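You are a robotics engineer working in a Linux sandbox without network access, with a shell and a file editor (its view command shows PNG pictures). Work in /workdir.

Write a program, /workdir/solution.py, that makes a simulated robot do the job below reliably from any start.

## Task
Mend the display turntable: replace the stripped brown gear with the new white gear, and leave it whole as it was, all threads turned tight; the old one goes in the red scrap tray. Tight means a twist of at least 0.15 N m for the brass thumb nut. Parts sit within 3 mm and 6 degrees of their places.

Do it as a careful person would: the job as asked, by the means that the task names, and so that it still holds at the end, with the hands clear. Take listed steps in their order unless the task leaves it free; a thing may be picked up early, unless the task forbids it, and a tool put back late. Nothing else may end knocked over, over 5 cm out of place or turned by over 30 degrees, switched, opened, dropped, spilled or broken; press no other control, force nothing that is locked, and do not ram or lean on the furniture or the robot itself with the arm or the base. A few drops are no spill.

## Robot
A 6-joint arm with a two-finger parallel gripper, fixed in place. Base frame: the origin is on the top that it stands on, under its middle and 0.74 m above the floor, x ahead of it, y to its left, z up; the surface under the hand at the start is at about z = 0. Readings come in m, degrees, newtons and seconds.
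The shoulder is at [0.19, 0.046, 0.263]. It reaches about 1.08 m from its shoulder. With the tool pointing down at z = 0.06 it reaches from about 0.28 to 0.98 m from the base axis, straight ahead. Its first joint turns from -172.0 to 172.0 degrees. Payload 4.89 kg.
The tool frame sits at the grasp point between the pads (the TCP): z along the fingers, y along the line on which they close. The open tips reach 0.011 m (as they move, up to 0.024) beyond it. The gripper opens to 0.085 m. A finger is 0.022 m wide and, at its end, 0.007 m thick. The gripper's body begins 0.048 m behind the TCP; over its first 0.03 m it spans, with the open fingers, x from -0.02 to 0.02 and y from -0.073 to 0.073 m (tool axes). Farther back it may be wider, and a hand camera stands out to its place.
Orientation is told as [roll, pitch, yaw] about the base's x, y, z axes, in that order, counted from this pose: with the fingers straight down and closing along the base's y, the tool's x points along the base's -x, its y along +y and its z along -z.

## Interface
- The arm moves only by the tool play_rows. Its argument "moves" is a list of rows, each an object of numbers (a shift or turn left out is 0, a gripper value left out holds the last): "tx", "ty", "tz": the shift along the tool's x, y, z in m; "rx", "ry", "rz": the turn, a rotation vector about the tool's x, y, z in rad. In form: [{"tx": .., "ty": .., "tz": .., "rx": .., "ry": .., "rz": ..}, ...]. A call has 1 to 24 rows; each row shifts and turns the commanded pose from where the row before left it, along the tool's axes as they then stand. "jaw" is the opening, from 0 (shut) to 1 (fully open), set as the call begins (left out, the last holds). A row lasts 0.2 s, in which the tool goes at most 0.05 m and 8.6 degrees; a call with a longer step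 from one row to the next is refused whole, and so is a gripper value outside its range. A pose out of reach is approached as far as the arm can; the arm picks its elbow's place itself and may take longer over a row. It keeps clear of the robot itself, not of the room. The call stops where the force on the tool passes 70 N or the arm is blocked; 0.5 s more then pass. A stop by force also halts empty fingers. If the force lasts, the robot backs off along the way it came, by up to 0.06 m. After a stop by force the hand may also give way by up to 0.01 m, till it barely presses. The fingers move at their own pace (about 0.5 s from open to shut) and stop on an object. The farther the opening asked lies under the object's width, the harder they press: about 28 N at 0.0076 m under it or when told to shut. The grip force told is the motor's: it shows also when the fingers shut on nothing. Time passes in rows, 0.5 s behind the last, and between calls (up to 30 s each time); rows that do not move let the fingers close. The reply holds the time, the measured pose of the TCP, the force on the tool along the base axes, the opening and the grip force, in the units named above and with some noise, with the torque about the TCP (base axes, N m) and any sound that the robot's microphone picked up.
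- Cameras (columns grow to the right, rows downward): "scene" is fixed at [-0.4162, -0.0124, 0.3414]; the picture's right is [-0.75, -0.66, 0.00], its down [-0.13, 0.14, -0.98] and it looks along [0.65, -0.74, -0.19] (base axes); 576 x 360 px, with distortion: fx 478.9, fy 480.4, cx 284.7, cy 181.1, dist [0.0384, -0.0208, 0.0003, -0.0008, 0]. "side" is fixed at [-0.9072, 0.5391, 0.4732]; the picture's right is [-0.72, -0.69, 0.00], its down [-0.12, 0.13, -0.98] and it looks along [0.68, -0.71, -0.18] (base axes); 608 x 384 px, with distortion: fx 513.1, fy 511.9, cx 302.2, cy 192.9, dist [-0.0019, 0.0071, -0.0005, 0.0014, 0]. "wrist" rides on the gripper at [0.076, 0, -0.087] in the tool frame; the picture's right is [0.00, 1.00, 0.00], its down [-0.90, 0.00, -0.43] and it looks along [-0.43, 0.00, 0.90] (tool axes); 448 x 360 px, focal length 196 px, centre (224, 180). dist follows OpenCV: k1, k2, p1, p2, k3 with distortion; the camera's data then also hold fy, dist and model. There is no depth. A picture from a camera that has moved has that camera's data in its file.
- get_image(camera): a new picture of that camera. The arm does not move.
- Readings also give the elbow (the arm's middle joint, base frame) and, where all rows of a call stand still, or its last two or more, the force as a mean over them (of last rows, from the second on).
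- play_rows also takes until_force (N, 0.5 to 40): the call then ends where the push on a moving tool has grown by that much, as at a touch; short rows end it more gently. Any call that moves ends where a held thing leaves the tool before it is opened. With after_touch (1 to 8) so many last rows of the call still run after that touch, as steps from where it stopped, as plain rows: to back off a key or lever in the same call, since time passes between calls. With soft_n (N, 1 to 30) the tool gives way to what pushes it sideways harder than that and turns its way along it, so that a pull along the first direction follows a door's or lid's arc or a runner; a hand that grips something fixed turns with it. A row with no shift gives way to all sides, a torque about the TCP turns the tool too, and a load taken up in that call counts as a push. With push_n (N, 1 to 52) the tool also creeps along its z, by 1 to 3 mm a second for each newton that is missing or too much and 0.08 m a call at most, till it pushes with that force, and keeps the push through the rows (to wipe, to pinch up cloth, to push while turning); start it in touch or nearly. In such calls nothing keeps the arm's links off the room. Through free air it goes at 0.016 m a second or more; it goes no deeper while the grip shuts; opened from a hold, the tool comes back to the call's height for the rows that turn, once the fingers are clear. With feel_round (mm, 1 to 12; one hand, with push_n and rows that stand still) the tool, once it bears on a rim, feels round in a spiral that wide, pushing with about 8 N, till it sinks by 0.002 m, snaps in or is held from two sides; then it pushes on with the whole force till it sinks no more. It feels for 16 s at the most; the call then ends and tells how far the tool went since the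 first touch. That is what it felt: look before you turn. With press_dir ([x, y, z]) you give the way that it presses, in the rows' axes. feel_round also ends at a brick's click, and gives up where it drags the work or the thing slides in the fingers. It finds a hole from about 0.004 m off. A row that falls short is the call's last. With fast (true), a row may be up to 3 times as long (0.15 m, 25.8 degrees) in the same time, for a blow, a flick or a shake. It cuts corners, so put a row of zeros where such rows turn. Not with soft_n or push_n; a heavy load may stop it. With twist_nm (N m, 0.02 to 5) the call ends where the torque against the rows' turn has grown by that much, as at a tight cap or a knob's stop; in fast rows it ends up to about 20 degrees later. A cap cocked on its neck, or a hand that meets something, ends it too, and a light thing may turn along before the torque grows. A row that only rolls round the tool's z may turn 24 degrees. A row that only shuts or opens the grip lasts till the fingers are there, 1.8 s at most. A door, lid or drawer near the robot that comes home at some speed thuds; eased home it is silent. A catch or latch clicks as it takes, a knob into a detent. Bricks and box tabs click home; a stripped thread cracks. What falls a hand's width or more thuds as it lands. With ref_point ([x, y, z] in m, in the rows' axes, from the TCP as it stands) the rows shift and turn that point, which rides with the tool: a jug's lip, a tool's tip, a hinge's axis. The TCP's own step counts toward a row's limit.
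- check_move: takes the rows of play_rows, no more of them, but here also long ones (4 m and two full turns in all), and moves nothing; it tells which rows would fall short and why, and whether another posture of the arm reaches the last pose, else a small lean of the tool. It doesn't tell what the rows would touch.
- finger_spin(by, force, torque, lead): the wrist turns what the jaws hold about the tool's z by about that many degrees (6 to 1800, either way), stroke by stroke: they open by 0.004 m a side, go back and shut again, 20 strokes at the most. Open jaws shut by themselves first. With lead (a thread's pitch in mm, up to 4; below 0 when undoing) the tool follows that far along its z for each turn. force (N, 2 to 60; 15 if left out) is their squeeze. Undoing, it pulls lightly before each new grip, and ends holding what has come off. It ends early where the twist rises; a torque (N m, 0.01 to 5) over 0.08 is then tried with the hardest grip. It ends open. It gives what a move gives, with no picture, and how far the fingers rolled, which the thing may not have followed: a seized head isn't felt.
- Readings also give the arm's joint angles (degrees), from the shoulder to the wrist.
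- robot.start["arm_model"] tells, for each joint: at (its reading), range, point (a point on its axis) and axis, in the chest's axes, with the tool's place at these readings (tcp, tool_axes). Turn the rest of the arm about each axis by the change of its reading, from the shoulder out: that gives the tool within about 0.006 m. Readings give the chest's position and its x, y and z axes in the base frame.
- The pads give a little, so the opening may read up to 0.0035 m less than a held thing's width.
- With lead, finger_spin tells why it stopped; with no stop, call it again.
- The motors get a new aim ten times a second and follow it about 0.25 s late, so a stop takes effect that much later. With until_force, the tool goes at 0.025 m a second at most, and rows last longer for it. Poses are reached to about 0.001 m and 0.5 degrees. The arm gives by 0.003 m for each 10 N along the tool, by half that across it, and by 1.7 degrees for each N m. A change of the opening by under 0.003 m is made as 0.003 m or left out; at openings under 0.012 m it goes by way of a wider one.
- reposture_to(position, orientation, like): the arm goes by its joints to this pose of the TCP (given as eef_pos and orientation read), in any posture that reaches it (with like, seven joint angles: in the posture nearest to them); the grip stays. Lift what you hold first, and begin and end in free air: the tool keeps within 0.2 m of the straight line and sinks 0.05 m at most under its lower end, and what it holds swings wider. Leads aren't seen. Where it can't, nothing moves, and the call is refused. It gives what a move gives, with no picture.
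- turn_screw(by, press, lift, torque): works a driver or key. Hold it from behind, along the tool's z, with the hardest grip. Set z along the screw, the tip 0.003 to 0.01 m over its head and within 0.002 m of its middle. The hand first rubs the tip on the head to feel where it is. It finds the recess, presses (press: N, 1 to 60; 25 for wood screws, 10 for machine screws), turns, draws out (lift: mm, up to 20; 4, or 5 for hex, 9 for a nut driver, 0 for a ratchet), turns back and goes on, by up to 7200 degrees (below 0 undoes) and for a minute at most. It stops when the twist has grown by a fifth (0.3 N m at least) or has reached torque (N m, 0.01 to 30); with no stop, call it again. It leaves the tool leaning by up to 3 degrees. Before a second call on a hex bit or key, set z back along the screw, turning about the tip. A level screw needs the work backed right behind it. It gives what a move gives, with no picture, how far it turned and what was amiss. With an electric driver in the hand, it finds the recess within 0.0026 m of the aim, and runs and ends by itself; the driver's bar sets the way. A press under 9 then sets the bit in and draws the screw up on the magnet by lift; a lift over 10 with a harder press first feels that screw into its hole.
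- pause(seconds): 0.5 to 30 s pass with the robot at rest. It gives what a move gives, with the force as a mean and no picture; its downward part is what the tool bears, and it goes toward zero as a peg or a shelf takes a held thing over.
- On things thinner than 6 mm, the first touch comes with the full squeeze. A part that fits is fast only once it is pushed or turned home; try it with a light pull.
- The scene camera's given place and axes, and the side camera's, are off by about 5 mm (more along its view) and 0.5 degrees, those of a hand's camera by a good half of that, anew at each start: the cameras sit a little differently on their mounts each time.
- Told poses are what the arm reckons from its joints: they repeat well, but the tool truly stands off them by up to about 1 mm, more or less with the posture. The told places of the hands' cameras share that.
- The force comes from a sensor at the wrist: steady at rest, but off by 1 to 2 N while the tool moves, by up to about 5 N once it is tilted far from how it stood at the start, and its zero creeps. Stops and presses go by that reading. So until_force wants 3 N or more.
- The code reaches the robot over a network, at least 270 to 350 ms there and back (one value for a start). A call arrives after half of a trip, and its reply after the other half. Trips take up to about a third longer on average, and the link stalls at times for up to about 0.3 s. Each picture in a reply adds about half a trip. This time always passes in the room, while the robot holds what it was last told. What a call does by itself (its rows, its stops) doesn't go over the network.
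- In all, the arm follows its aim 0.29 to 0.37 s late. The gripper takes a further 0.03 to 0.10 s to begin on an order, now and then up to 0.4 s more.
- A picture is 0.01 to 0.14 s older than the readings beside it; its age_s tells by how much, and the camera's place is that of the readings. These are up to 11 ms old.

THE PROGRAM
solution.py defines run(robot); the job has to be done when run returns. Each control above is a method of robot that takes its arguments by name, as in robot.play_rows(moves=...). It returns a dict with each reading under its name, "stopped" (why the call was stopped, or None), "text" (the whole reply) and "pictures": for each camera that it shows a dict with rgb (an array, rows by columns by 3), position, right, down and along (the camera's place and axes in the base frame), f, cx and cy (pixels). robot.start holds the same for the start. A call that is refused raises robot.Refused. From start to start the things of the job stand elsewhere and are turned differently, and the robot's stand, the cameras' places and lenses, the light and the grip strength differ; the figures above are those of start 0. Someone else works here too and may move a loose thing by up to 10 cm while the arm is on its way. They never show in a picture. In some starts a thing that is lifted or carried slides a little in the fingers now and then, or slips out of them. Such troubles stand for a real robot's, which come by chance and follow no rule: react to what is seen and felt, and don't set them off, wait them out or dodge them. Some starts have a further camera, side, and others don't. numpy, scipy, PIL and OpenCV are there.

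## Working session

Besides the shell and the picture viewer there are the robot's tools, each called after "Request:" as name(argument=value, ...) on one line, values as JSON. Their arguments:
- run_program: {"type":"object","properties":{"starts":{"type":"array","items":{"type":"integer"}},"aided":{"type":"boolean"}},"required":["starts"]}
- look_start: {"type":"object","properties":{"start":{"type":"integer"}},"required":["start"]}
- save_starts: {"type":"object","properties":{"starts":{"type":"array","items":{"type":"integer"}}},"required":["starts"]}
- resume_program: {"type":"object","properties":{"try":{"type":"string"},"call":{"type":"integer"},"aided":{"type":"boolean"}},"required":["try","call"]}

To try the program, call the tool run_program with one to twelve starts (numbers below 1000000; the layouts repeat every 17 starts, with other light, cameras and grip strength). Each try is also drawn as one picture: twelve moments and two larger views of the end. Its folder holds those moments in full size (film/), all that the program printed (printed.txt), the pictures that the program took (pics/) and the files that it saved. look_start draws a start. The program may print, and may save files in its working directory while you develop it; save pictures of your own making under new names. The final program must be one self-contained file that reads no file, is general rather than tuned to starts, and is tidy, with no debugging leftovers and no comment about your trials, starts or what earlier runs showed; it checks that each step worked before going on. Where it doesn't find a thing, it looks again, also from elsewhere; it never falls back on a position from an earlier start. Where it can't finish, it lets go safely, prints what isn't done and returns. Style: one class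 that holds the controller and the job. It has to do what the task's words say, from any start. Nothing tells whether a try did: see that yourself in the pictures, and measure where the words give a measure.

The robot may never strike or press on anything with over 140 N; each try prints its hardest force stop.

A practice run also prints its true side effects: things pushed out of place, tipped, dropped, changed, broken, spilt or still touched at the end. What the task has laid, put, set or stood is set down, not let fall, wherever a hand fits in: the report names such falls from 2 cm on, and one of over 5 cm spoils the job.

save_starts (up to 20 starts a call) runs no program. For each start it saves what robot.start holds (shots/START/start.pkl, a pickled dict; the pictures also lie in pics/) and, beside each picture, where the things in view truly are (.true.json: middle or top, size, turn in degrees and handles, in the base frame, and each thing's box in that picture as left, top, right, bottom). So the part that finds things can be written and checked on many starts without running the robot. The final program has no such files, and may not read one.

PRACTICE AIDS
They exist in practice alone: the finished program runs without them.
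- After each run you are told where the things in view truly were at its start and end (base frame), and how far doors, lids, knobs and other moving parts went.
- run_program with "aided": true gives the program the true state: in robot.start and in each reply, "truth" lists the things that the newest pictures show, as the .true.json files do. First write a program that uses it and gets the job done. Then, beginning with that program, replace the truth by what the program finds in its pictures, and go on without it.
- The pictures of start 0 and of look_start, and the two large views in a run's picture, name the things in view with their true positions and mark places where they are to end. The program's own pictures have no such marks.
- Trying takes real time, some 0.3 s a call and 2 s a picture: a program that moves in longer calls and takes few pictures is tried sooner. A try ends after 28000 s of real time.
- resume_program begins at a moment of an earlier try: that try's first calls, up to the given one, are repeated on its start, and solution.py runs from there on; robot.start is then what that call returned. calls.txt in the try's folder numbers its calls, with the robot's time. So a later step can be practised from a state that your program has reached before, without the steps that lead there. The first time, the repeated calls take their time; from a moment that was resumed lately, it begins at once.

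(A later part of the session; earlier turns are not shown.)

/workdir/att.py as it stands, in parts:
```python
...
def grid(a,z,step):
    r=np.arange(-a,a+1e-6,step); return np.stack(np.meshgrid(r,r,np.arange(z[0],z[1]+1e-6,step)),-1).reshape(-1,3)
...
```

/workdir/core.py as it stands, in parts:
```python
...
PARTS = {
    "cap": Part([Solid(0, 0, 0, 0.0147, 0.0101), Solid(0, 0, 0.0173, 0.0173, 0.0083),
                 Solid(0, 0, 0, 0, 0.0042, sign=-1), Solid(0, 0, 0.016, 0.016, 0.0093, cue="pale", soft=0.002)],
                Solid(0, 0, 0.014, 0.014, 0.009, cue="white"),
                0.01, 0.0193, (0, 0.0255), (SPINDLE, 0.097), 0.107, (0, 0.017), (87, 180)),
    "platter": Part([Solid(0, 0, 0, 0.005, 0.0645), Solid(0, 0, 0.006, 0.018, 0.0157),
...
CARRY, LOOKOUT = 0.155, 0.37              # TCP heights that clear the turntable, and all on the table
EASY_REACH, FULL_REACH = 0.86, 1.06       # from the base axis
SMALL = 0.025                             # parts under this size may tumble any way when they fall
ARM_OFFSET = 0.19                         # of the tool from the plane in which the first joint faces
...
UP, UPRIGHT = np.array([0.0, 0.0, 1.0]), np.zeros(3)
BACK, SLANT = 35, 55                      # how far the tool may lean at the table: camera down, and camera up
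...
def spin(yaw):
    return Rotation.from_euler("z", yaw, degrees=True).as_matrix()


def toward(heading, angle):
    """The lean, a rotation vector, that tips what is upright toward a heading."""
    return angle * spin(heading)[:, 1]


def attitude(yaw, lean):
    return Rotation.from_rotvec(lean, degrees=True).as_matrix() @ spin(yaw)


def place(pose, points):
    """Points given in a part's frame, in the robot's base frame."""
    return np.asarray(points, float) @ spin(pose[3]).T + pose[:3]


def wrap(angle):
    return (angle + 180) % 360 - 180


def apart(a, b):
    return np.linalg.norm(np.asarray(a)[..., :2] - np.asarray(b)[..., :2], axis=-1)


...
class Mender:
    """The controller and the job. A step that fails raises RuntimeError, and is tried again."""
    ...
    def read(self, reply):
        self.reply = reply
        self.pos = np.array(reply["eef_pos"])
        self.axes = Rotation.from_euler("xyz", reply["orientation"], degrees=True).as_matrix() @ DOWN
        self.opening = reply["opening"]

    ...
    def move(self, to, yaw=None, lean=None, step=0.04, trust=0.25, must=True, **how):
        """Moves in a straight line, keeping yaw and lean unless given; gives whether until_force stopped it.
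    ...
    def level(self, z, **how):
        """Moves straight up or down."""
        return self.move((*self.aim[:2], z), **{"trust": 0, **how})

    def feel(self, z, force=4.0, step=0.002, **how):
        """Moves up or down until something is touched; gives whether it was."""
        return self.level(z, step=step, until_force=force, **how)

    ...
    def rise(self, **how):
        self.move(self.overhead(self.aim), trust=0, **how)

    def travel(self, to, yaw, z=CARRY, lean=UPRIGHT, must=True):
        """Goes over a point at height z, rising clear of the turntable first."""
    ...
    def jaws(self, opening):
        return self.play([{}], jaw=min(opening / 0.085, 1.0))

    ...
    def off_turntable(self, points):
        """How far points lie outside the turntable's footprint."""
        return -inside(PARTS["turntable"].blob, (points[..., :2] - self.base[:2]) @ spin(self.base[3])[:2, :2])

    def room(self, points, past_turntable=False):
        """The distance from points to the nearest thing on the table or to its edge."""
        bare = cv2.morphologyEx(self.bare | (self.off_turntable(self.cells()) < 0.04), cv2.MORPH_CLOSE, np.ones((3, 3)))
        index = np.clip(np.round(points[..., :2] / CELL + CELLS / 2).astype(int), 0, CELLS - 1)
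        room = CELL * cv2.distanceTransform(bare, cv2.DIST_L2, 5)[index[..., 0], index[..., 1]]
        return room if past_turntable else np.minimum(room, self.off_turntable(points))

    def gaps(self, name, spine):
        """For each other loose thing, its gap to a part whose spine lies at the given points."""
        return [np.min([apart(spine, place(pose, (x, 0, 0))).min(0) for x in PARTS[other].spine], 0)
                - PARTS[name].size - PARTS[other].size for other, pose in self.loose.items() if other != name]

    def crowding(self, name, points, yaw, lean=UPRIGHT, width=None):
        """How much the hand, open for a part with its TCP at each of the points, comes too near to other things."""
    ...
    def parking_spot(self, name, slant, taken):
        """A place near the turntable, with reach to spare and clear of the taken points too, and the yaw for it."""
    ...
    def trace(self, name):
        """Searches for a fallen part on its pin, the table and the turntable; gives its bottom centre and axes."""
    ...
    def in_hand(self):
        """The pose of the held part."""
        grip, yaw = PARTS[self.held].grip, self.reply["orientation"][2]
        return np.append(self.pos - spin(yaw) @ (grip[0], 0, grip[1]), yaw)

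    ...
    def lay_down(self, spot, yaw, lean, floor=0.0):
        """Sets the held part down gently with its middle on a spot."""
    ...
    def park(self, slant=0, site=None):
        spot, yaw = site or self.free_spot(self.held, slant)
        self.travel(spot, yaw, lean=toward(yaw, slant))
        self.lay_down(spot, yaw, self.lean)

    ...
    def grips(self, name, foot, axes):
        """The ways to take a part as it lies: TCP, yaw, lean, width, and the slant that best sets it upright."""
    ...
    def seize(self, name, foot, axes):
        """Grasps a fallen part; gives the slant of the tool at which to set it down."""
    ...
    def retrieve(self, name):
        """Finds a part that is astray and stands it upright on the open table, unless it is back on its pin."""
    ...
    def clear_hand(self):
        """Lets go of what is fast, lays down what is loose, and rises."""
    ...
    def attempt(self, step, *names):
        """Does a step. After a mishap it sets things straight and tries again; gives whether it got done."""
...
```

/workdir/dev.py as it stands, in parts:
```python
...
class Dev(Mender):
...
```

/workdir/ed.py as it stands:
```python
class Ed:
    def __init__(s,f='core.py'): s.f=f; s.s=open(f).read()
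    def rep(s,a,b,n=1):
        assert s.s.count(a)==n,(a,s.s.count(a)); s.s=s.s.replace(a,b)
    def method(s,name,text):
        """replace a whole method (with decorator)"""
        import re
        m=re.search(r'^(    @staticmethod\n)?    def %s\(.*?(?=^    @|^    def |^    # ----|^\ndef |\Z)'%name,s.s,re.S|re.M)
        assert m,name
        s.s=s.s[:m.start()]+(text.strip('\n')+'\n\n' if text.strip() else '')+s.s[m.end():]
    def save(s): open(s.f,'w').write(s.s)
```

```bash
cd /workdir && cp core.py tmp/core_old.py && cat > e40.py <<'EOF'
from ed import Ed
e=Ed()
e.rep('''EASY_REACH, FULL_REACH = 0.86, 1.06       # from the base axis
''','''NEAR_REACH, EASY_REACH, FULL_REACH = 0.36, 0.86, 1.06   # from the base axis
POST = -106                               # the first joint's angle beyond which the arm nears its stand's post
WRIST = 0.3                               # how far the wrist lies behind the TCP
''')
e.method('facing','''
    @staticmethod
    def facing(points):
        """The first joint's angle over points; it is also the yaw at which the wrist is in the middle of its range."""
        x, y = np.asarray(points).T[:2]
        return np.degrees(np.arctan2(y, x) - np.arcsin(ARM_OFFSET / np.maximum(np.hypot(x, y), 0.3)))

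    def strain(self, points):
        """How far points lie outside the arm's easy reach (negative inside)."""
        radius = apart(points, (0, 0))
        return np.max([radius - EASY_REACH, NEAR_REACH - radius, np.radians(POST - self.facing(points)) * radius], 0)
''')
e.method('overhead','''
    def overhead(self, point):
        """The place at carrying height from which a point is come at: not too far out, and clear of the post."""
        excess, facing = max(np.hypot(*point[:2]) - EASY_REACH, 0), self.facing(point)
        return spin(max(POST - facing, 0)) @ (np.append(point[:2], CARRY) - excess * spin(facing)[:, 0])
''')
e.rep('''        if self.reply["joint angles"][0] < -105 and apart(to, self.aim) > 0.15:   # swing clear of the stand's post
''','''        if self.reply["joint angles"][0] < POST + 1 and apart(to, self.aim) > 0.15:   # swing clear of the post
''')
e.rep('''        if z < CARRY:
            self.move((*to[:2], z), must=must)
''','''        if z < CARRY and self.move((*to[:2], z), step=0.005, must=must, until_force=10):
            self.level(self.aim[2] + 0.02)
''')
e.rep('''            for angle in (slant, -BACK) if slant else ():
                lacks.append(self.crowding(name, np.c_[grid, np.full(len(grid), 0.022)], yaw, toward(yaw, angle)))
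            lacks, stretch = np.maximum(lacks, 0), np.maximum(np.hypot(*grid.T) + 0.05 - EASY_REACH, 0)
''','''            for angle in (slant, -BACK) if slant else ():   # the ground under the leaning hand, up to its wrist
                under = np.linspace(grid, grid + WRIST * attitude(yaw, toward(yaw, angle))[:2, 2], 6)
                lacks += [0.085 - self.room(under).min(0), self.strain(under[-1])]
            lacks, stretch = np.maximum(lacks, 0), np.maximum(self.strain(grid) + 0.07, 0)
''')
e.rep('''            round_it = [(*(spot + (0.03 if slant else 0.06) * spin(angle)[:2, 0]), 0.02) for angle in range(0, 360, 90)]
            if all(self.reaches([(*spot, CARRY), *round_it], yaw, toward(yaw, angle))
                   for angle in ((slant, -BACK) if slant else (0,))):
                return spot, yaw
''','''            round_it = [(*(spot + (0.03 if slant else 0.06) * spin(angle)[:2, 0]), 0.02) for angle in range(0, 360, 90)]
            if self.reaches([(*spot, CARRY), *round_it], yaw, toward(yaw, slant)):
                return spot, yaw
''')
e.rep('''            self.travel(place(pose, (0 if self.held else -0.03, 0, 0)), yaw)
''','''            self.travel(place(pose, (0 if self.held else -0.03, 0, 0)), yaw, must=False)
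''')
e.rep('''        self.move(point + 0.035 * UP, yaw, lean)
        if not self.feel(floor + 0.012, step=0.003) or self.pos[2] > point[2] + 0.016:
''','''        blocked = self.move(point + 0.035 * UP, yaw, lean, step=0.005, until_force=10)
        if blocked or not self.feel(floor + 0.012, step=0.003) or self.pos[2] > point[2] + 0.016:
''')
e.rep('''        elif part.size < SMALL:
            z, facing = (solid.z0 + solid.z1) / 2, self.facing(foot)
            yaws = [facing + np.clip(wrap(heading + 180 - facing), -166, 166)] if tilt < 165 else self.yaws(foot, liked)
''','''        if part.size < SMALL and not 5 < tilt < 35:
            z, facing = (solid.z0 + solid.z1) / 2, self.facing(foot)
            across = facing + np.clip(wrap(heading + 180 - facing), -166, 166)
            yaws = [across] if 5 < tilt < 165 else self.yaws(foot, liked)
''')
e.rep('''            return round((self.crowding(name, *grip[:4]) + 0.1 * repeats - np.linalg.norm(grip[2]) / 1000) / 0.01)
''','''            gain = np.linalg.norm(grip[2]) * np.sign(grip[4]) / 1000   # leaning helps with a part that has to turn
            return round((self.crowding(name, *grip[:4]) + 0.1 * repeats - gain) / 0.01)
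''')
e.rep('''                if self.reaches([foot + 0.025 * UP], self.facing(foot)):
''','''                if self.reaches(np.linspace(self.overhead(foot), foot + 0.025 * UP, 5), self.facing(foot)):
''')
e.rep('''            if self.reaches([self.overhead(point), point + 0.03 * UP, point], yaw, lean):
''','''            if self.reaches([*np.linspace(self.overhead(point), point + 0.02 * UP, 4), point], yaw, lean):
''')
e.save()
EOF
python3 e40.py && awk 'length>120{print FILENAME": "FNR}' core.py; cat > park2.py <<'EOF'
import json,glob,sys,importlib.util,numpy as np,cv2,time
def load(p):
    s=importlib.util.spec_from_file_location('c',p); m=importlib.util.module_from_spec(s); s.loader.exec_module(m); return m
mods=[load('tmp/core_old.py'),load('core.py')]; N=mods[1]; M=N.Mender.__new__(N.Mender)
seen=set()
for d in sorted(glob.glob('runs/02[0146]_start*'))[::-1]:
    n0=int(d.split('start')[1])
    if n0%17 in seen: continue
    try: L=json.load(open(d+'/log.json')); e=[l for l in L if 'hover' in l['tag']][0]
    except Exception: continue
    seen.add(n0%17); row=[]
    for c in mods:
        m=c.Mender.__new__(c.Mender); m.bare=np.uint8(cv2.imread(d+'/bare.png',0)>0); m.base=np.array(e['base']); m.fitted=[]
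        m.loose={k:np.array(v) for k,v in e['loose'].items()}
        n=[0]
        def reaches(pts,yaw,lean=np.zeros(3)):
            n[0]+=1
            w=[np.array(p[:2])+0.3*c.attitude(yaw,lean)[:2,2] for p in pts]
            return all(c.Mender.facing(p)>-108.5-max(0,np.hypot(*p[:2])-0.45)*36 and 0.31<np.hypot(*p[:2])<0.93 for p in w)
        m.reaches=reaches; out=[]
        for name in ['cap','platter','near nut','far nut','bridge']:
            n[0]=0; t=time.time()
            s,y=m.parking_spot(name,0,[]); p=np.array([*s,0,y]); P=c.PARTS
            g=min(min(c.apart(c.place(p,(x,0,0)),c.place(q,(y_,0,0))) for x in P[name].spine for y_ in P[o].spine)-P[name].size-P[o].size for o,q in m.loose.items()) if m.loose else 1
            r=min(m.room(c.place(p,(x,0,0))) for x in P[name].spine)-P[name].size
            m.loose[name]=p; out.append((g,r,n[0],np.hypot(*s),c.Mender.facing(s),m.room(s)))
        o=np.array(out); n[0]=0; t=time.time()
        try:
            s,y=m.parking_spot('far nut',55,[]); u=np.linspace(s,s+0.25*c.spin(y)[:2,0],12)
            fl='flip n%3d tt %3.0f room %3.0f gap %3.0f t%.1f'%(n[0],1000*m.off_turntable(u).min(),1000*m.room(u,True).min(),1000*min(m.gaps('far nut',s[None])),time.time()-t)
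        except RuntimeError: fl='flip none'
        row.append('gap %3.0f rm %3.0f/%3.0f n %2d r %.2f f %4.0f %s'%(o[:,0].min()*1000,o[:,1].min()*1000,o[:,5].min()*1000,o[:,2].max(),o[:,3].max(),o[:,4].min(),fl))
    print('%2d'%(n0%17),' || '.join(row))
EOF
python3 park2.py
```

```text
13 gap  41 rm  38/103 n  1 r 0.77 f  -15 flip n  4 tt  51 room 140 gap  91 t2.4 || gap  41 rm  38/103 n  1 r 0.77 f  -15 flip n  1 tt  81 room 110 gap 133 t0.9
12 gap  40 rm  42/100 n  1 r 0.80 f  -97 flip n  2 tt 110 room  75 gap  41 t2.6 || gap  41 rm  42/100 n  1 r 0.78 f  -98 flip n  1 tt 110 room  75 gap  41 t0.9
11 gap  39 rm  60/100 n 18 r 0.70 f -107 flip n 31 tt 159 room  60 gap  39 t2.2 || gap  37 rm  64/102 n  2 r 0.76 f -102 flip n  1 tt 103 room 105 gap   4 t0.9
10 gap  44 rm  41/102 n  5 r 0.81 f -106 flip n 36 tt  70 room  88 gap  53 t2.5 || gap  38 rm  38/101 n  1 r 0.83 f -100 flip n  1 tt 116 room  80 gap  73 t0.9
 9 gap  39 rm  47/102 n  3 r 0.71 f -107 flip n  2 tt 105 room  49 gap  53 t2.4 || gap  39 rm  42/ 95 n  2 r 0.76 f -104 flip n  1 tt  77 room 133 gap  21 t0.9
 8 gap  44 rm  45/102 n  1 r 0.80 f -103 flip n  3 tt -56 room  92 gap  44 t2.5 || gap  38 rm  44/102 n  1 r 0.78 f  -98 flip n  1 tt  72 room 103 gap  16 t0.9
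 7 gap  30 rm  39/100 n 20 r 0.86 f -104 flip n 53 tt  82 room 110 gap  14 t2.5 || gap  44 rm  45/ 93 n  1 r 0.82 f -100 flip n  1 tt  81 room  50 gap  19 t0.8
 6 gap  42 rm  39/ 99 n 10 r 0.76 f -106 flip n 34 tt  96 room  55 gap  43 t2.1 || gap  39 rm  30/ 78 n 25 r 0.79 f -103 flip n  1 tt  70 room 140 gap  36 t0.8
 5 gap  41 rm  40/100 n 18 r 0.71 f -108 flip n 42 tt  84 room  60 gap  60 t2.1 || gap  30 rm  49/ 95 n 23 r 0.72 f -107 flip n  1 tt 147 room  91 gap  24 t0.8
 4 gap  43 rm  42/101 n  1 r 0.82 f  -17 flip n 22 tt 153 room  65 gap 137 t2.1 || gap  43 rm  42/101 n  1 r 0.82 f  -17 flip n  1 tt 157 room  85 gap  18 t0.7
 3 gap  33 rm  42/ 89 n  6 r 0.81 f -108 flip n 26 tt  88 room  25 gap  19 t1.9 || gap  35 rm  25/ 94 n  6 r 0.79 f -101 flip n  1 tt  70 room 105 gap  90 t0.7
 2 gap  39 rm  41/101 n  1 r 0.81 f -101 flip n 16 tt 190 room  75 gap  46 t2.0 || gap  38 rm  41/101 n  1 r 0.79 f -104 flip n  1 tt 171 room  96 gap  73 t0.7
 1 gap  39 rm  46/102 n  1 r 0.78 f -101 flip n 10 tt 158 room  70 gap  44 t1.8 || gap  39 rm  46/103 n  2 r 0.75 f -104 flip n  1 tt 158 room 115 gap  68 t0.6
 0 gap  39 rm  41/100 n 21 r 0.86 f -102 flip n 65 tt  52 room 115 gap  16 t1.8 || gap  16 rm  44/100 n 33 r 0.85 f -100 flip n  1 tt  61 room 106 gap  31 t0.6
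16 gap  41 rm  53/ 99 n  4 r 0.76 f  -98 flip n 22 tt 164 room  60 gap  44 t1.8 || gap  43 rm  53/101 n  1 r 0.77 f  -98 flip n  1 tt 144 room  75 gap  24 t0.6
15 gap  43 rm  42/ 95 n 14 r 0.81 f -104 flip n 97 tt   9 room  11 gap  31 t1.8 || gap  43 rm  42/ 95 n  1 r 0.82 f -103 flip n  1 tt  67 room  50 gap  98 t0.7
14 gap  45 rm  45/ 86 n 19 r 0.75 f -106 flip n 89 tt  37 room  70 gap  16 t2.1 || gap  39 rm  44/ 86 n  3 r 0.79 f -105 flip n  1 tt  87 room 140 gap  87 t0.9
```

```bash
cd /workdir && cat > e41.py <<'EOF'
from ed import Ed
e=Ed()
e.rep('''            for angle in (slant, -BACK) if slant else ():   # the ground under the leaning hand, up to its wrist
                under = np.linspace(grid, grid + WRIST * attitude(yaw, toward(yaw, angle))[:2, 2], 6)
                lacks += [0.085 - self.room(under).min(0), self.strain(under[-1])]
''','''            for angle, weight in ((slant, 1), (-BACK, 0.3)) if slant else ():   # to set it down, and to take it again
                under_hand = np.linspace(grid, grid + WRIST * attitude(yaw, toward(yaw, angle))[:2, 2], 6)
                lacks += [weight * (0.085 - self.room(under_hand).min(0)), weight * self.strain(under_hand[-1])]
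''')
e.save()
EOF
python3 e41.py; cat >> park2.py <<'EOF'
EOF
python3 - <<'EOF'
s=open('/workdir/park2.py').read()
s=s.replace("seen=set()","seen=set(); ims={}")
s=s.replace("    print('%2d'%(n0%17)","""    im=np.dstack([m.bare*200]*3).astype(np.uint8).copy(); px=lambda p:(int(p[1]/0.005+260),int(p[0]/0.005+260))
    cells=m.cells(); st=m.strain(cells.reshape(-1,2)).reshape(520,520); im[(st>0)]=im[st>0]//2+np.array([0,0,60],np.uint8); im[m.off_turntable(cells)<0]=(255,128,0)
    for k,p in m.loose.items():
        for x in P[k].spine: cv2.circle(im,px(c.place(p,(x,0,0))),int(P[k].size/0.005),(0,160,0) if 'tray' not in k else (0,0,255),-1)
    cv2.line(im,px(s),px(u[-1]),(255,0,255),2); a,b=px(m.base); im=cv2.copyMakeBorder(im,100,100,100,100,0)[b:b+200,a:a+200].copy()
    cv2.putText(im,str(n0%17),(3,15),0,0.5,(0,255,255),1); ims[n0%17]=cv2.resize(im,(300,300))
    print('%2d'%(n0%17)""")
s+="""
L=[ims[k] for k in sorted(ims)]+[np.zeros((300,300,3),np.uint8)]*(20-len(ims))
cv2.imwrite('tmp/m.png',np.vstack([np.hstack(L[i:i+5]) for i in range(0,20,5)]))
"""
open('/workdir/park2.py','w').write(s)
EOF
python3 park2.py | sed 's/.*||//'
```

```text
 gap  41 rm  38/103 n  1 r 0.77 f  -15 flip n  1 tt  81 room 110 gap 133 t0.9
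 gap  41 rm  42/100 n  1 r 0.78 f  -98 flip n  1 tt 110 room  75 gap  41 t0.8
 gap  37 rm  64/102 n  2 r 0.76 f -102 flip n  1 tt 171 room  85 gap  36 t0.8
 gap  38 rm  38/101 n  1 r 0.83 f -100 flip n  1 tt 116 room  80 gap  73 t0.8
 gap  39 rm  42/ 95 n  2 r 0.76 f -104 flip n  1 tt 156 room 129 gap  38 t0.8
 gap  38 rm  44/102 n  1 r 0.78 f  -98 flip n  1 tt  91 room  85 gap  50 t0.8
 gap  44 rm  45/ 93 n  1 r 0.82 f -100 flip n  1 tt  98 room 130 gap 105 t0.7
 gap  39 rm  30/ 78 n 25 r 0.79 f -103 flip n  1 tt  82 room 155 gap  64 t0.8
 gap  30 rm  49/ 95 n 23 r 0.72 f -107 flip n  1 tt 159 room  83 gap  31 t0.8
 gap  43 rm  42/101 n  1 r 0.82 f  -17 flip n  1 tt 132 room  80 gap 130 t0.8
 gap  35 rm  25/ 94 n  6 r 0.79 f -101 flip n  1 tt  87 room  90 gap 108 t0.8
 gap  38 rm  41/101 n  1 r 0.79 f -104 flip n  1 tt 154 room 102 gap  43 t0.8
 gap  39 rm  46/103 n  2 r 0.75 f -104 flip n  1 tt 145 room 115 gap  67 t0.8
 gap  16 rm  44/100 n 33 r 0.85 f -100 flip n  1 tt  77 room  80 gap  94 t0.8
 gap  43 rm  53/101 n  1 r 0.77 f  -98 flip n  1 tt 119 room 137 gap  37 t0.7
 gap  43 rm  42/ 95 n  1 r 0.82 f -103 flip n  1 tt  94 room 115 gap  28 t0.9
 gap  39 rm  44/ 86 n  3 r 0.79 f -105 flip n  1 tt 101 room 125 gap 103 t0.8
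```

View /workdir/tmp/m.png

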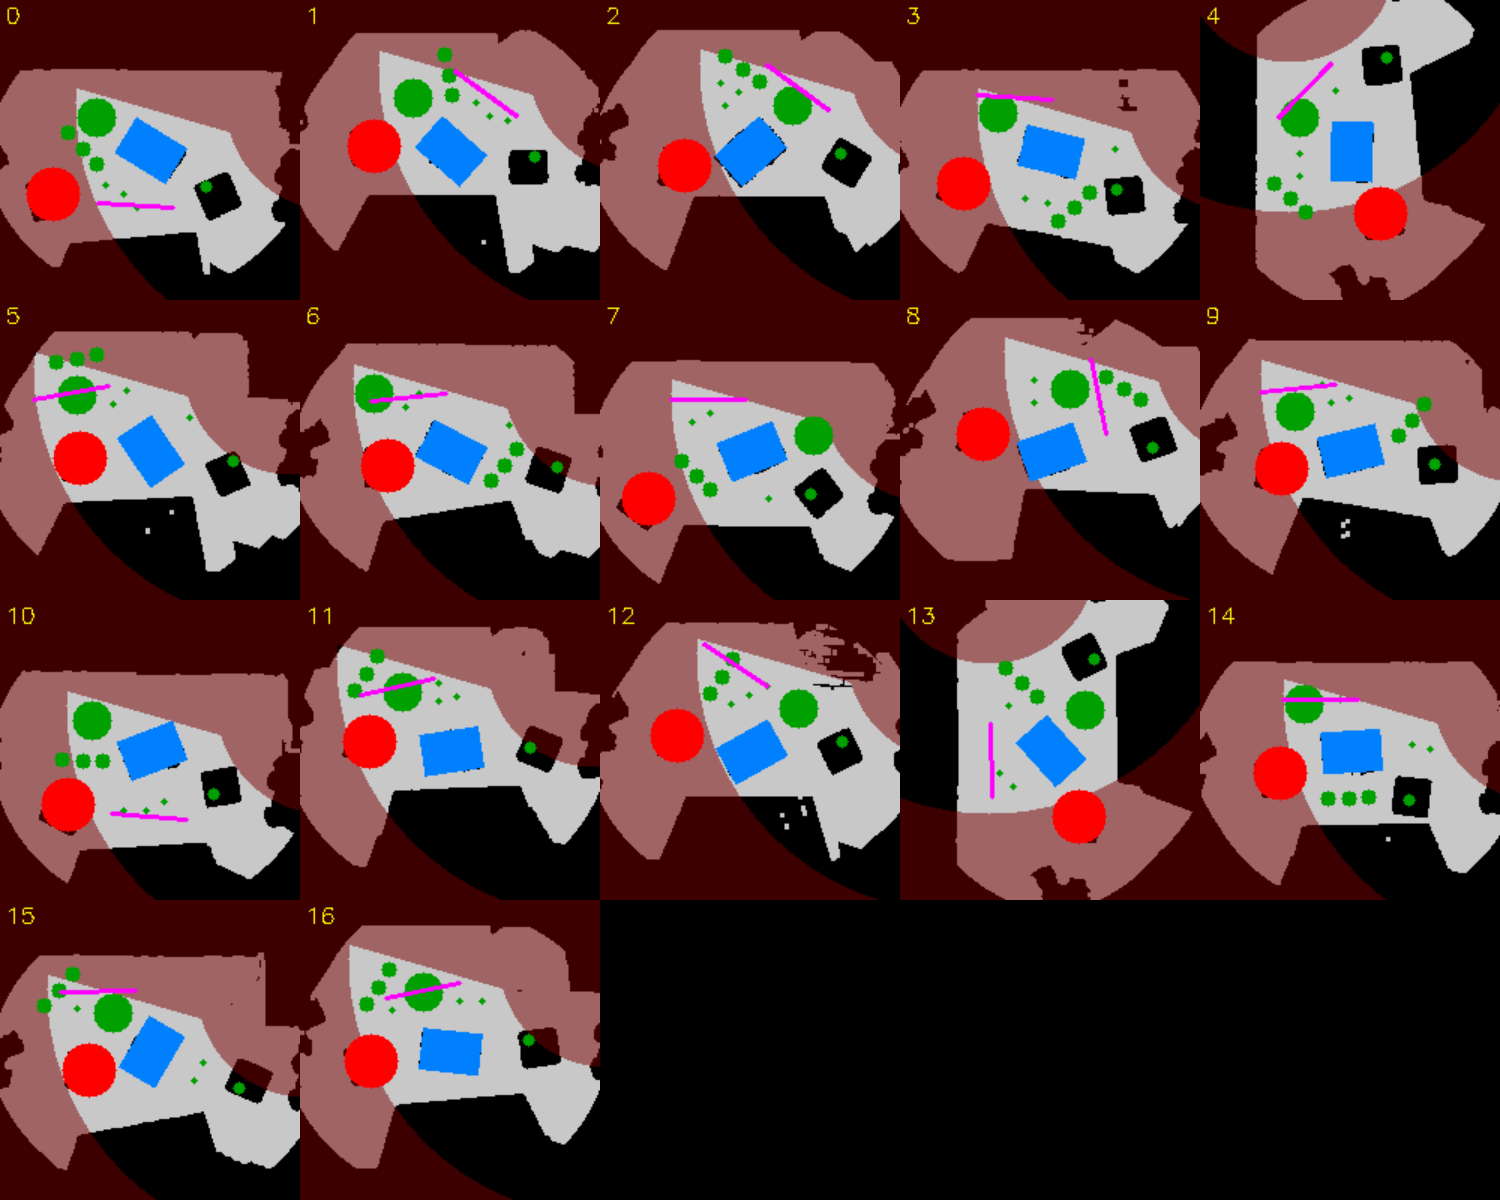

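```bash
cd /workdir && cat > exp7.py <<'EOF'

# ======== experiment: post side, leaned grips, flips ========
def _site(s,name,lean_ok):
    part=PARTS[name]
    for over in (14,12,10,8,6,4,2):
        for r in (0.58,0.54,0.62,0.5,0.66,0.46):
            az=POST-over+np.degrees(np.arcsin(ARM_OFFSET/r)); spot=r*spin(az)[:2,0]
            if s.room(spot)<part.size+0.02 or min(s.gaps(name,spot[None]))<0.03: continue
            if lean_ok:
                yaw=s.facing(spot)-90; lean=toward(yaw,-35)
                if s.reaches([(*spot,0.025)],s.facing(spot)): continue
            else: yaw,lean=s.facing(spot),UPRIGHT
            if s.reaches([*np.linspace(s.overhead(spot),(*spot,0.06),4),(*spot,0.018)],yaw,lean): return spot,yaw,lean
def _edge(s,name,leaned):
    s.step=name+' edge'
    if leaned:
        foot,axes=s.trace(name); s.grips=lambda *a:[g for g in Mender.grips(s,*a) if g[4]<-30]
        try: s.seize(name,foot,axes)
        finally: del s.grips
        s.rise()
    elif not s.attempt(s.pick_up,name): return
    site=_site(s,name,leaned)
    if not site: print('no site',name); s.park(-35*leaned); return
    spot,yaw,lean=site; s.travel(s.overhead(spot),yaw,lean=lean); s.lay_down(spot,yaw,lean); s.rise()
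    t0=s.reply['t']; print('\n'+name,'leaned' if leaned else 'plain',spot.round(3),'f=%.0f t=%.0f'%(s.facing(spot),t0),end=': ')
    s.loose[name][:3]=spin(8)@s.loose[name][:3]
    if s.attempt(s.pick_up,name): s.park(); print('OK %.0fs'%(s.reply['t']-t0),end='')
def _drop(s,name,rng):
    s.step=name+' drop'
    if not s.attempt(s.pick_up,name): return
    p,yaw=s.parking_spot(name,0,[]); s.travel(p,yaw); s.move((*p,0.11),lean=toward(yaw,rng.uniform(35,55)),must=False)
    s.loose[name]=s.in_hand(); s.held=None; s.jaws(0.085); t0=s.reply['t']; print('\n'+name,'drop t=%.0f'%t0,end=': ')
    for tries in range(4):
        try:
            s.clear_hand(); s.retrieve(name); print('OK %.0fs'%(s.reply['t']-t0),end=''); return True
        except RuntimeError as e: print('<%s>'%e,end=' ')
def experiment(s):
    s.attempt(s.survey); rng=np.random.default_rng(int(abs(s.base[0])*1e5))
    for n in ('cap','platter','near nut'): s.attempt(s.take_off,n)
    for f,a in ((_edge,('near nut',False)),(_edge,('cap',True)),(_drop,('near nut',rng)),(_edge,('platter',False)),(_drop,('cap',rng)),(_edge,('near nut',True))):
        try: f(s,*a)
        except RuntimeError as e: print('\nTRIAL',a[0],e); s.attempt(s.clear_hand)
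    s.attempt(s.withdraw)
Dev.run=experiment
EOF
cat core.py dev.py exp7.py > solution.py; python3 -c "import solution"
```

```text
(no output)
```

Request:
run_program(starts=[66,190,176,0], aided=true)

```text
start 66: the program ran to its end; ended at 1367 s after 747 calls; force stops 0; side effects: none; picture: runs/037_start66/film.png
truly, at the start (base frame, m): turntable base middle [0.209, -0.512, 0.054], turned -30.0 degrees; large blue gear middle [0.195, -0.503, 0.053], turned -30.0 degrees; new white gear middle [0.333, -0.217, 0.014], turned 133.0 degrees; red gear bridge middle [0.209, -0.512, 0.061], turned -30.0 degrees; turntable platter middle [0.195, -0.503, 0.087], turned -30.0 degrees; brass thumb nut middle [0.145, -0.474, 0.066], turned -30.0 degrees; brass thumb nut middle [0.273, -0.549, 0.066], turned -30.0 degrees; white spindle cap middle [0.195, -0.503, 0.106], turned -30.0 degrees; stripped brown gear middle [0.24, -0.528, 0.039], turned -30.0 degrees; red scrap tray top [0.27, -0.72, 0.004], turned -94.0 degrees; blue spares tray middle [0.303, -0.194, 0.006], turned -113.0 degrees; blue t-shirt middle [0.287, 0.058, 0.046], its own corners (two of the hem, then the upper outer ends) [[0.293, 0.085, 0.046], [0.195, 0.046, 0.001], [0.272, 0.084, 0.001], [0.353, -0.057, 0.001]], the middle of its top edge [0.277, 0.027, 0.008], 12% lying open
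truly, at the end (base frame, m): turntable base middle [0.208, -0.511, 0.054], turned -31.0 degrees; large blue gear middle [0.194, -0.503, 0.053], turned -31.0 degrees; new white gear middle [0.333, -0.217, 0.014], turned 133.0 degrees; red gear bridge middle [0.208, -0.511, 0.061], turned -31.0 degrees; turntable platter middle [0.081, -0.64, 0.009], turned -108.0 degrees; brass thumb nut middle [0.306, -0.369, 0.007], turned -43.0 degrees; brass thumb nut middle [0.272, -0.548, 0.066], turned -31.0 degrees; white spindle cap middle [0.0, -0.811, 0.009], turned 92.0 degrees; stripped brown gear middle [0.239, -0.527, 0.039], turned -31.0 degrees; red scrap tray top [0.27, -0.72, 0.004], turned -94.0 degrees; blue spares tray middle [0.303, -0.194, 0.006], turned -113.0 degrees; turntable leaflet middle [0.537, -0.527, 0.133], turned -80.0 degrees; red scrap tray middle [0.27, -0.72, 0.011], turned -94.0 degrees
t=297 near nut edge Trouble: the fingers missed the near nut.
[near nut q0.19 z0 tilt0 true[0]] 
near nut plain [-0.066 -0.616] f=-114 t=376: OK 50s[cap q0.25 z1 tilt0 true[0]] 
cap leaned [-0.067 -0.496] f=-120 t=501: t=517 cap edge Trouble: the arm did not get to [-0.083 -0.486  0.046]: it fell short.
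[cap q0.21 z-2 tilt0 true[0]] [cap q0.23 z0 tilt0 true[0]] OK 149s
near nut drop t=677: [near nut q0.13 z13 tilt90 true[90]] [near nut q0.32 z-2 tilt0 true[0]] [near nut q0.31 z1 tilt0 true[0]] OK 177s
platter plain [-0.002 -0.62 ] f=-108 t=901: OK 37s
cap drop t=966: [cap q0.24 z12 tilt92 true[87]] [cap q0.24 z2 tilt0 true[0]] [cap q0.24 z2 tilt0 true[0]] OK 170s[near nut q0.29 z1 tilt0 true[0]] 
near nut leaned [-0.067 -0.496] f=-120 t=1216: t=1230 near nut edge Trouble: the arm did not get to [-0.08  -0.487  0.046]: it fell short.
[near nut q0.35 z2 tilt0 true[0]] [near nut q0.27 z1 tilt0 true[0]] OK 144sfinished t=1367

start 190: the program ran to its end; ended at 2312 s after 1187 calls; force stops 0; side effects: none; picture: runs/037_start190/film.png
truly, at the start (base frame, m): turntable base middle [0.164, -0.613, 0.054], turned -104.0 degrees; large blue gear middle [0.167, -0.597, 0.053], turned -104.0 degrees; new white gear middle [0.292, -0.392, 0.014], turned -102.0 degrees; red gear bridge middle [0.164, -0.613, 0.061], turned -104.0 degrees; turntable platter middle [0.167, -0.597, 0.087], turned -104.0 degrees; brass thumb nut middle [0.181, -0.541, 0.066], turned -104.0 degrees; brass thumb nut middle [0.146, -0.685, 0.066], turned -104.0 degrees; white spindle cap middle [0.167, -0.597, 0.106], turned -104.0 degrees; stripped brown gear middle [0.157, -0.647, 0.039], turned -104.0 degrees; red scrap tray top [0.271, -0.904, 0.004], turned -103.0 degrees; blue spares tray middle [0.307, -0.372, 0.006], turned -83.0 degrees; turntable leaflet middle [0.531, -0.638, 0.133], turned -101.0 degrees
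truly, at the end (base frame, m): turntable base middle [0.165, -0.611, 0.054], turned -104.0 degrees; large blue gear middle [0.169, -0.596, 0.053], turned -104.0 degrees; new white gear middle [0.292, -0.392, 0.014], turned -102.0 degrees; red gear bridge middle [0.165, -0.611, 0.061], turned -104.0 degrees; turntable platter middle [0.035, -0.791, 0.009], turned -104.0 degrees; brass thumb nut middle [0.334, -0.635, 0.007], turned 28.0 degrees; brass thumb nut middle [0.147, -0.683, 0.066], turned -104.0 degrees; white spindle cap middle [-0.009, -0.59, 0.009], turned 90.0 degrees; stripped brown gear middle [0.158, -0.645, 0.039], turned -104.0 degrees; red scrap tray top [0.275, -0.906, 0.004], turned -104.0 degrees; turntable leaflet middle [0.531, -0.638, 0.133], turned -101.0 degrees; blue spares tray middle [0.307, -0.372, 0.006], turned -83.0 degrees; red scrap tray middle [0.275, -0.906, 0.011], turned -104.0 degrees

near nut plain [-0.066 -0.616] f=-114 t=320: OK 43s[cap q0.21 z1 tilt0 true[0]] 
cap leaned [-0.067 -0.496] f=-120 t=458: t=475 cap edge Trouble: the arm did not get to [-0.081 -0.487  0.046]: it fell short.
[cap q0.32 z8 tilt0 true[0]] t=532 cap edge Trouble: the fingers missed the cap.
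[cap q-0.10 z8 tilt87 true[]] [cap q-0.13 z15 tilt92 true[]] [cap q0.15 z2 tilt0 true[0]] [cap q0.05 z9 tilt82 true[]] [cap q0.12 z7 tilt92 true[]] t=734 cap edge Trouble: the fingers missed the cap.
[cap q0.04 z6 tilt82 true[]] [cap q0.20 z2 tilt0 true[0]] OK 390s
near nut drop t=874: [near nut q-0.01 z2 tilt41 true[]] [near nut q0.05 z9 tilt41 true[]] [near nut q0.01 z13 tilt85 true[]] t=1102 near nut drop <the near nut lies out of reach> [near nut q-0.01 z-2 tilt0 true[]] [near nut q-0.00 z17 tilt95 true[]] t=1299 near nut drop <the near nut was not found> [near nut q-0.00 z-2 tilt0 true[]] [near nut q-0.02 z3 tilt41 true[180]] t=1540 near nut drop <the near nut was not found> [near nut q-0.03 z4 tilt41 true[180]] [near nut q0.01 z2 tilt49 true[]] t=1710 near nut drop <the near nut was not found> 
platter plain [-0.009 -0.58 ] f=-110 t=1751: t=1771 platter edge Trouble: the platter slipped out of the fingers.
[platter q0.17 z-2 tilt0 true[0]] [platter q0.18 z-2 tilt0 true[0]] t=1905 platter edge Trouble: the platter is not where it was.
[platter q0.17 z-4 tilt0 true[0]] OK 224st=2000 cap drop Trouble: the fingers met something over the cap.
[cap q0.04 z7 tilt82 true[]] [cap q0.22 z1 tilt0 true[0]] 
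cap drop t=2095: [cap q0.04 z5 tilt82 true[]] [cap q-0.01 z9 tilt92 true[]] [cap q0.20 z13 tilt92 true[87]] [cap q0.22 z0 tilt0 true[0]] OK 167s[near nut q0.14 z14 tilt180 true[180]] t=2301 near nut edge 
TRIAL near nut the near nut lies out of reach
finished t=2312

start 176: the program ran to its end; ended at 1230 s after 645 calls; force stops 0; side effects: none; picture: runs/037_start176/film.png
truly, at the start (base frame, m): turntable base middle [0.245, -0.533, 0.054], turned -117.0 degrees; large blue gear middle [0.252, -0.519, 0.053], turned -117.0 degrees; new white gear middle [0.296, -0.178, 0.014], turned -167.0 degrees; red gear bridge middle [0.245, -0.533, 0.061], turned -117.0 degrees; turntable platter middle [0.252, -0.519, 0.087], turned -117.0 degrees; brass thumb nut middle [0.279, -0.468, 0.066], turned -117.0 degrees; brass thumb nut middle [0.211, -0.599, 0.066], turned -117.0 degrees; white spindle cap middle [0.252, -0.519, 0.106], turned -117.0 degrees; red scrap tray top [0.293, -0.746, 0.004], turned -89.0 degrees; blue spares tray middle [0.304, -0.217, 0.006], turned -109.0 degrees
truly, at the end (base frame, m): turntable base middle [0.245, -0.532, 0.054], turned -117.0 degrees; large blue gear middle [0.252, -0.518, 0.053], turned -117.0 degrees; new white gear middle [0.296, -0.178, 0.014], turned -167.0 degrees; red gear bridge middle [0.245, -0.532, 0.061], turned -117.0 degrees; turntable platter middle [0.051, -0.791, 0.009], turned -108.0 degrees; brass thumb nut middle [0.125, -0.7, 0.007], turned -70.0 degrees; brass thumb nut middle [0.212, -0.598, 0.066], turned -117.0 degrees; white spindle cap middle [0.049, -0.526, 0.009], turned 50.0 degrees; red scrap tray top [0.293, -0.746, 0.004], turned -89.0 degrees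; red scrap tray middle [0.293, -0.746, 0.011], turned -89.0 degrees; yellow duster middle [0.243, -1.026, 0.016], its own corners [[0.289, -0.993, 0.001], [0.353, -1.079, 0.001], [0.149, -0.986, 0.005], [0.131, -0.953, 0.011]], 24% lying open

near nut plain [-0.066 -0.616] f=-114 t=320: OK 39s[cap q0.33 z0 tilt0 true[0]] 
cap leaned [-0.067 -0.496] f=-120 t=425: t=439 cap edge Trouble: the arm did not get to [-0.082 -0.487  0.046]: it fell short.
[cap q0.26 z0 tilt0 true[0]] [cap q0.30 z1 tilt0 true[0]] OK 140s
near nut drop t=592: [near nut q0.27 z15 tilt180 true[]] [near nut q0.11 z13 tilt90 true[90]] [near nut q0.37 z0 tilt0 true[0]] OK 152s
platter plain [ 0.051 -0.457] f=-108 t=788: OK 39s
cap drop t=853: [cap q0.52 z18 tilt180 true[180]] [cap q0.24 z10 tilt87 true[87]] [cap q0.33 z0 tilt0 true[0]] OK 157s[near nut q0.37 z1 tilt0 true[0]] 
near nut leaned [-0.067 -0.496] f=-120 t=1079: t=1093 near nut edge Trouble: the arm did not get to [-0.081 -0.487  0.046]: it fell short.
[near nut q0.41 z0 tilt0 true[0]] [near nut q0.32 z0 tilt0 true[0]] OK 143sfinished t=1230

start 0: the program ran to its end; ended at 1116 s after 575 calls; force stops 0; side effects: none; picture: runs/037_start0/film.png
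truly, at the start (base frame, m): turntable base middle [0.161, -0.61, 0.054], turned -121.0 degrees; large blue gear middle [0.17, -0.596, 0.053], turned -121.0 degrees; new white gear middle [0.285, -0.42, 0.014], turned -150.0 degrees; red gear bridge middle [0.161, -0.61, 0.061], turned -121.0 degrees; turntable platter middle [0.17, -0.596, 0.087], turned -121.0 degrees; brass thumb nut middle [0.2, -0.546, 0.066], turned -121.0 degrees; brass thumb nut middle [0.123, -0.673, 0.066], turned -121.0 degrees; white spindle cap middle [0.17, -0.596, 0.106], turned -121.0 degrees; stripped brown gear middle [0.145, -0.64, 0.039], turned -121.0 degrees; red scrap tray top [0.311, -0.934, 0.004], turned -76.0 degrees; blue spares tray middle [0.31, -0.39, 0.006], turned -66.0 degrees; blue t-shirt middle [0.287, -0.092, 0.046], its own corners (two of the hem, then the upper outer ends) [[0.293, -0.065, 0.046], [0.195, -0.104, 0.001], [0.272, -0.066, 0.001], [0.353, -0.207, 0.001]], the middle of its top edge [0.277, -0.123, 0.008], 12% lying open
truly, at the end (base frame, m): turntable base middle [0.161, -0.608, 0.054], turned -120.0 degrees; large blue gear middle [0.169, -0.594, 0.053], turned -120.0 degrees; new white gear middle [0.285, -0.42, 0.014], turned -150.0 degrees; red gear bridge middle [0.161, -0.608, 0.061], turned -120.0 degrees; turntable platter middle [0.051, -0.789, 0.009], turned -110.0 degrees; brass thumb nut middle [0.291, -0.73, 0.007], turned 174.0 degrees; brass thumb nut middle [0.123, -0.672, 0.066], turned -120.0 degrees; white spindle cap middle [0.34, -0.682, 0.009], turned 95.0 degrees; stripped brown gear middle [0.144, -0.639, 0.039], turned -120.0 degrees; red scrap tray top [0.311, -0.934, 0.004], turned -76.0 degrees; turntable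 leaflet middle [0.545, -0.662, 0.133], turned -85.0 degrees; red scrap tray middle [0.311, -0.934, 0.011], turned -76.0 degrees; blue spares tray middle [0.31, -0.39, 0.006], turned -66.0 degrees

near nut plain [-0.066 -0.616] f=-114 t=313: OK 40s[cap q0.18 z2 tilt0 true[0]] 
cap leaned [-0.067 -0.496] f=-120 t=418: t=432 cap edge Trouble: the arm did not get to [-0.082 -0.489  0.046]: it fell short.
[cap q0.16 z1 tilt0 true[0]] [cap q0.19 z2 tilt0 true[0]] OK 143s
near nut drop t=586: [near nut q0.17 z1 tilt0 true[0]] OK 24s
platter plain [-0.009 -0.58 ] f=-110 t=654: OK 38s
cap drop t=718: [cap q0.28 z18 tilt180 true[180]] [cap q0.14 z11 tilt87 true[87]] [cap q0.18 z1 tilt0 true[0]] OK 154s[near nut q0.15 z2 tilt0 true[0]] 
near nut leaned [-0.067 -0.496] f=-120 t=947: t=962 near nut edge Trouble: the arm did not get to [-0.081 -0.487  0.046]: it fell short.
[near nut q0.11 z-3 tilt0 true[0]] [near nut q0.11 z1 tilt0 true[0]] OK 161sfinished t=1115
```

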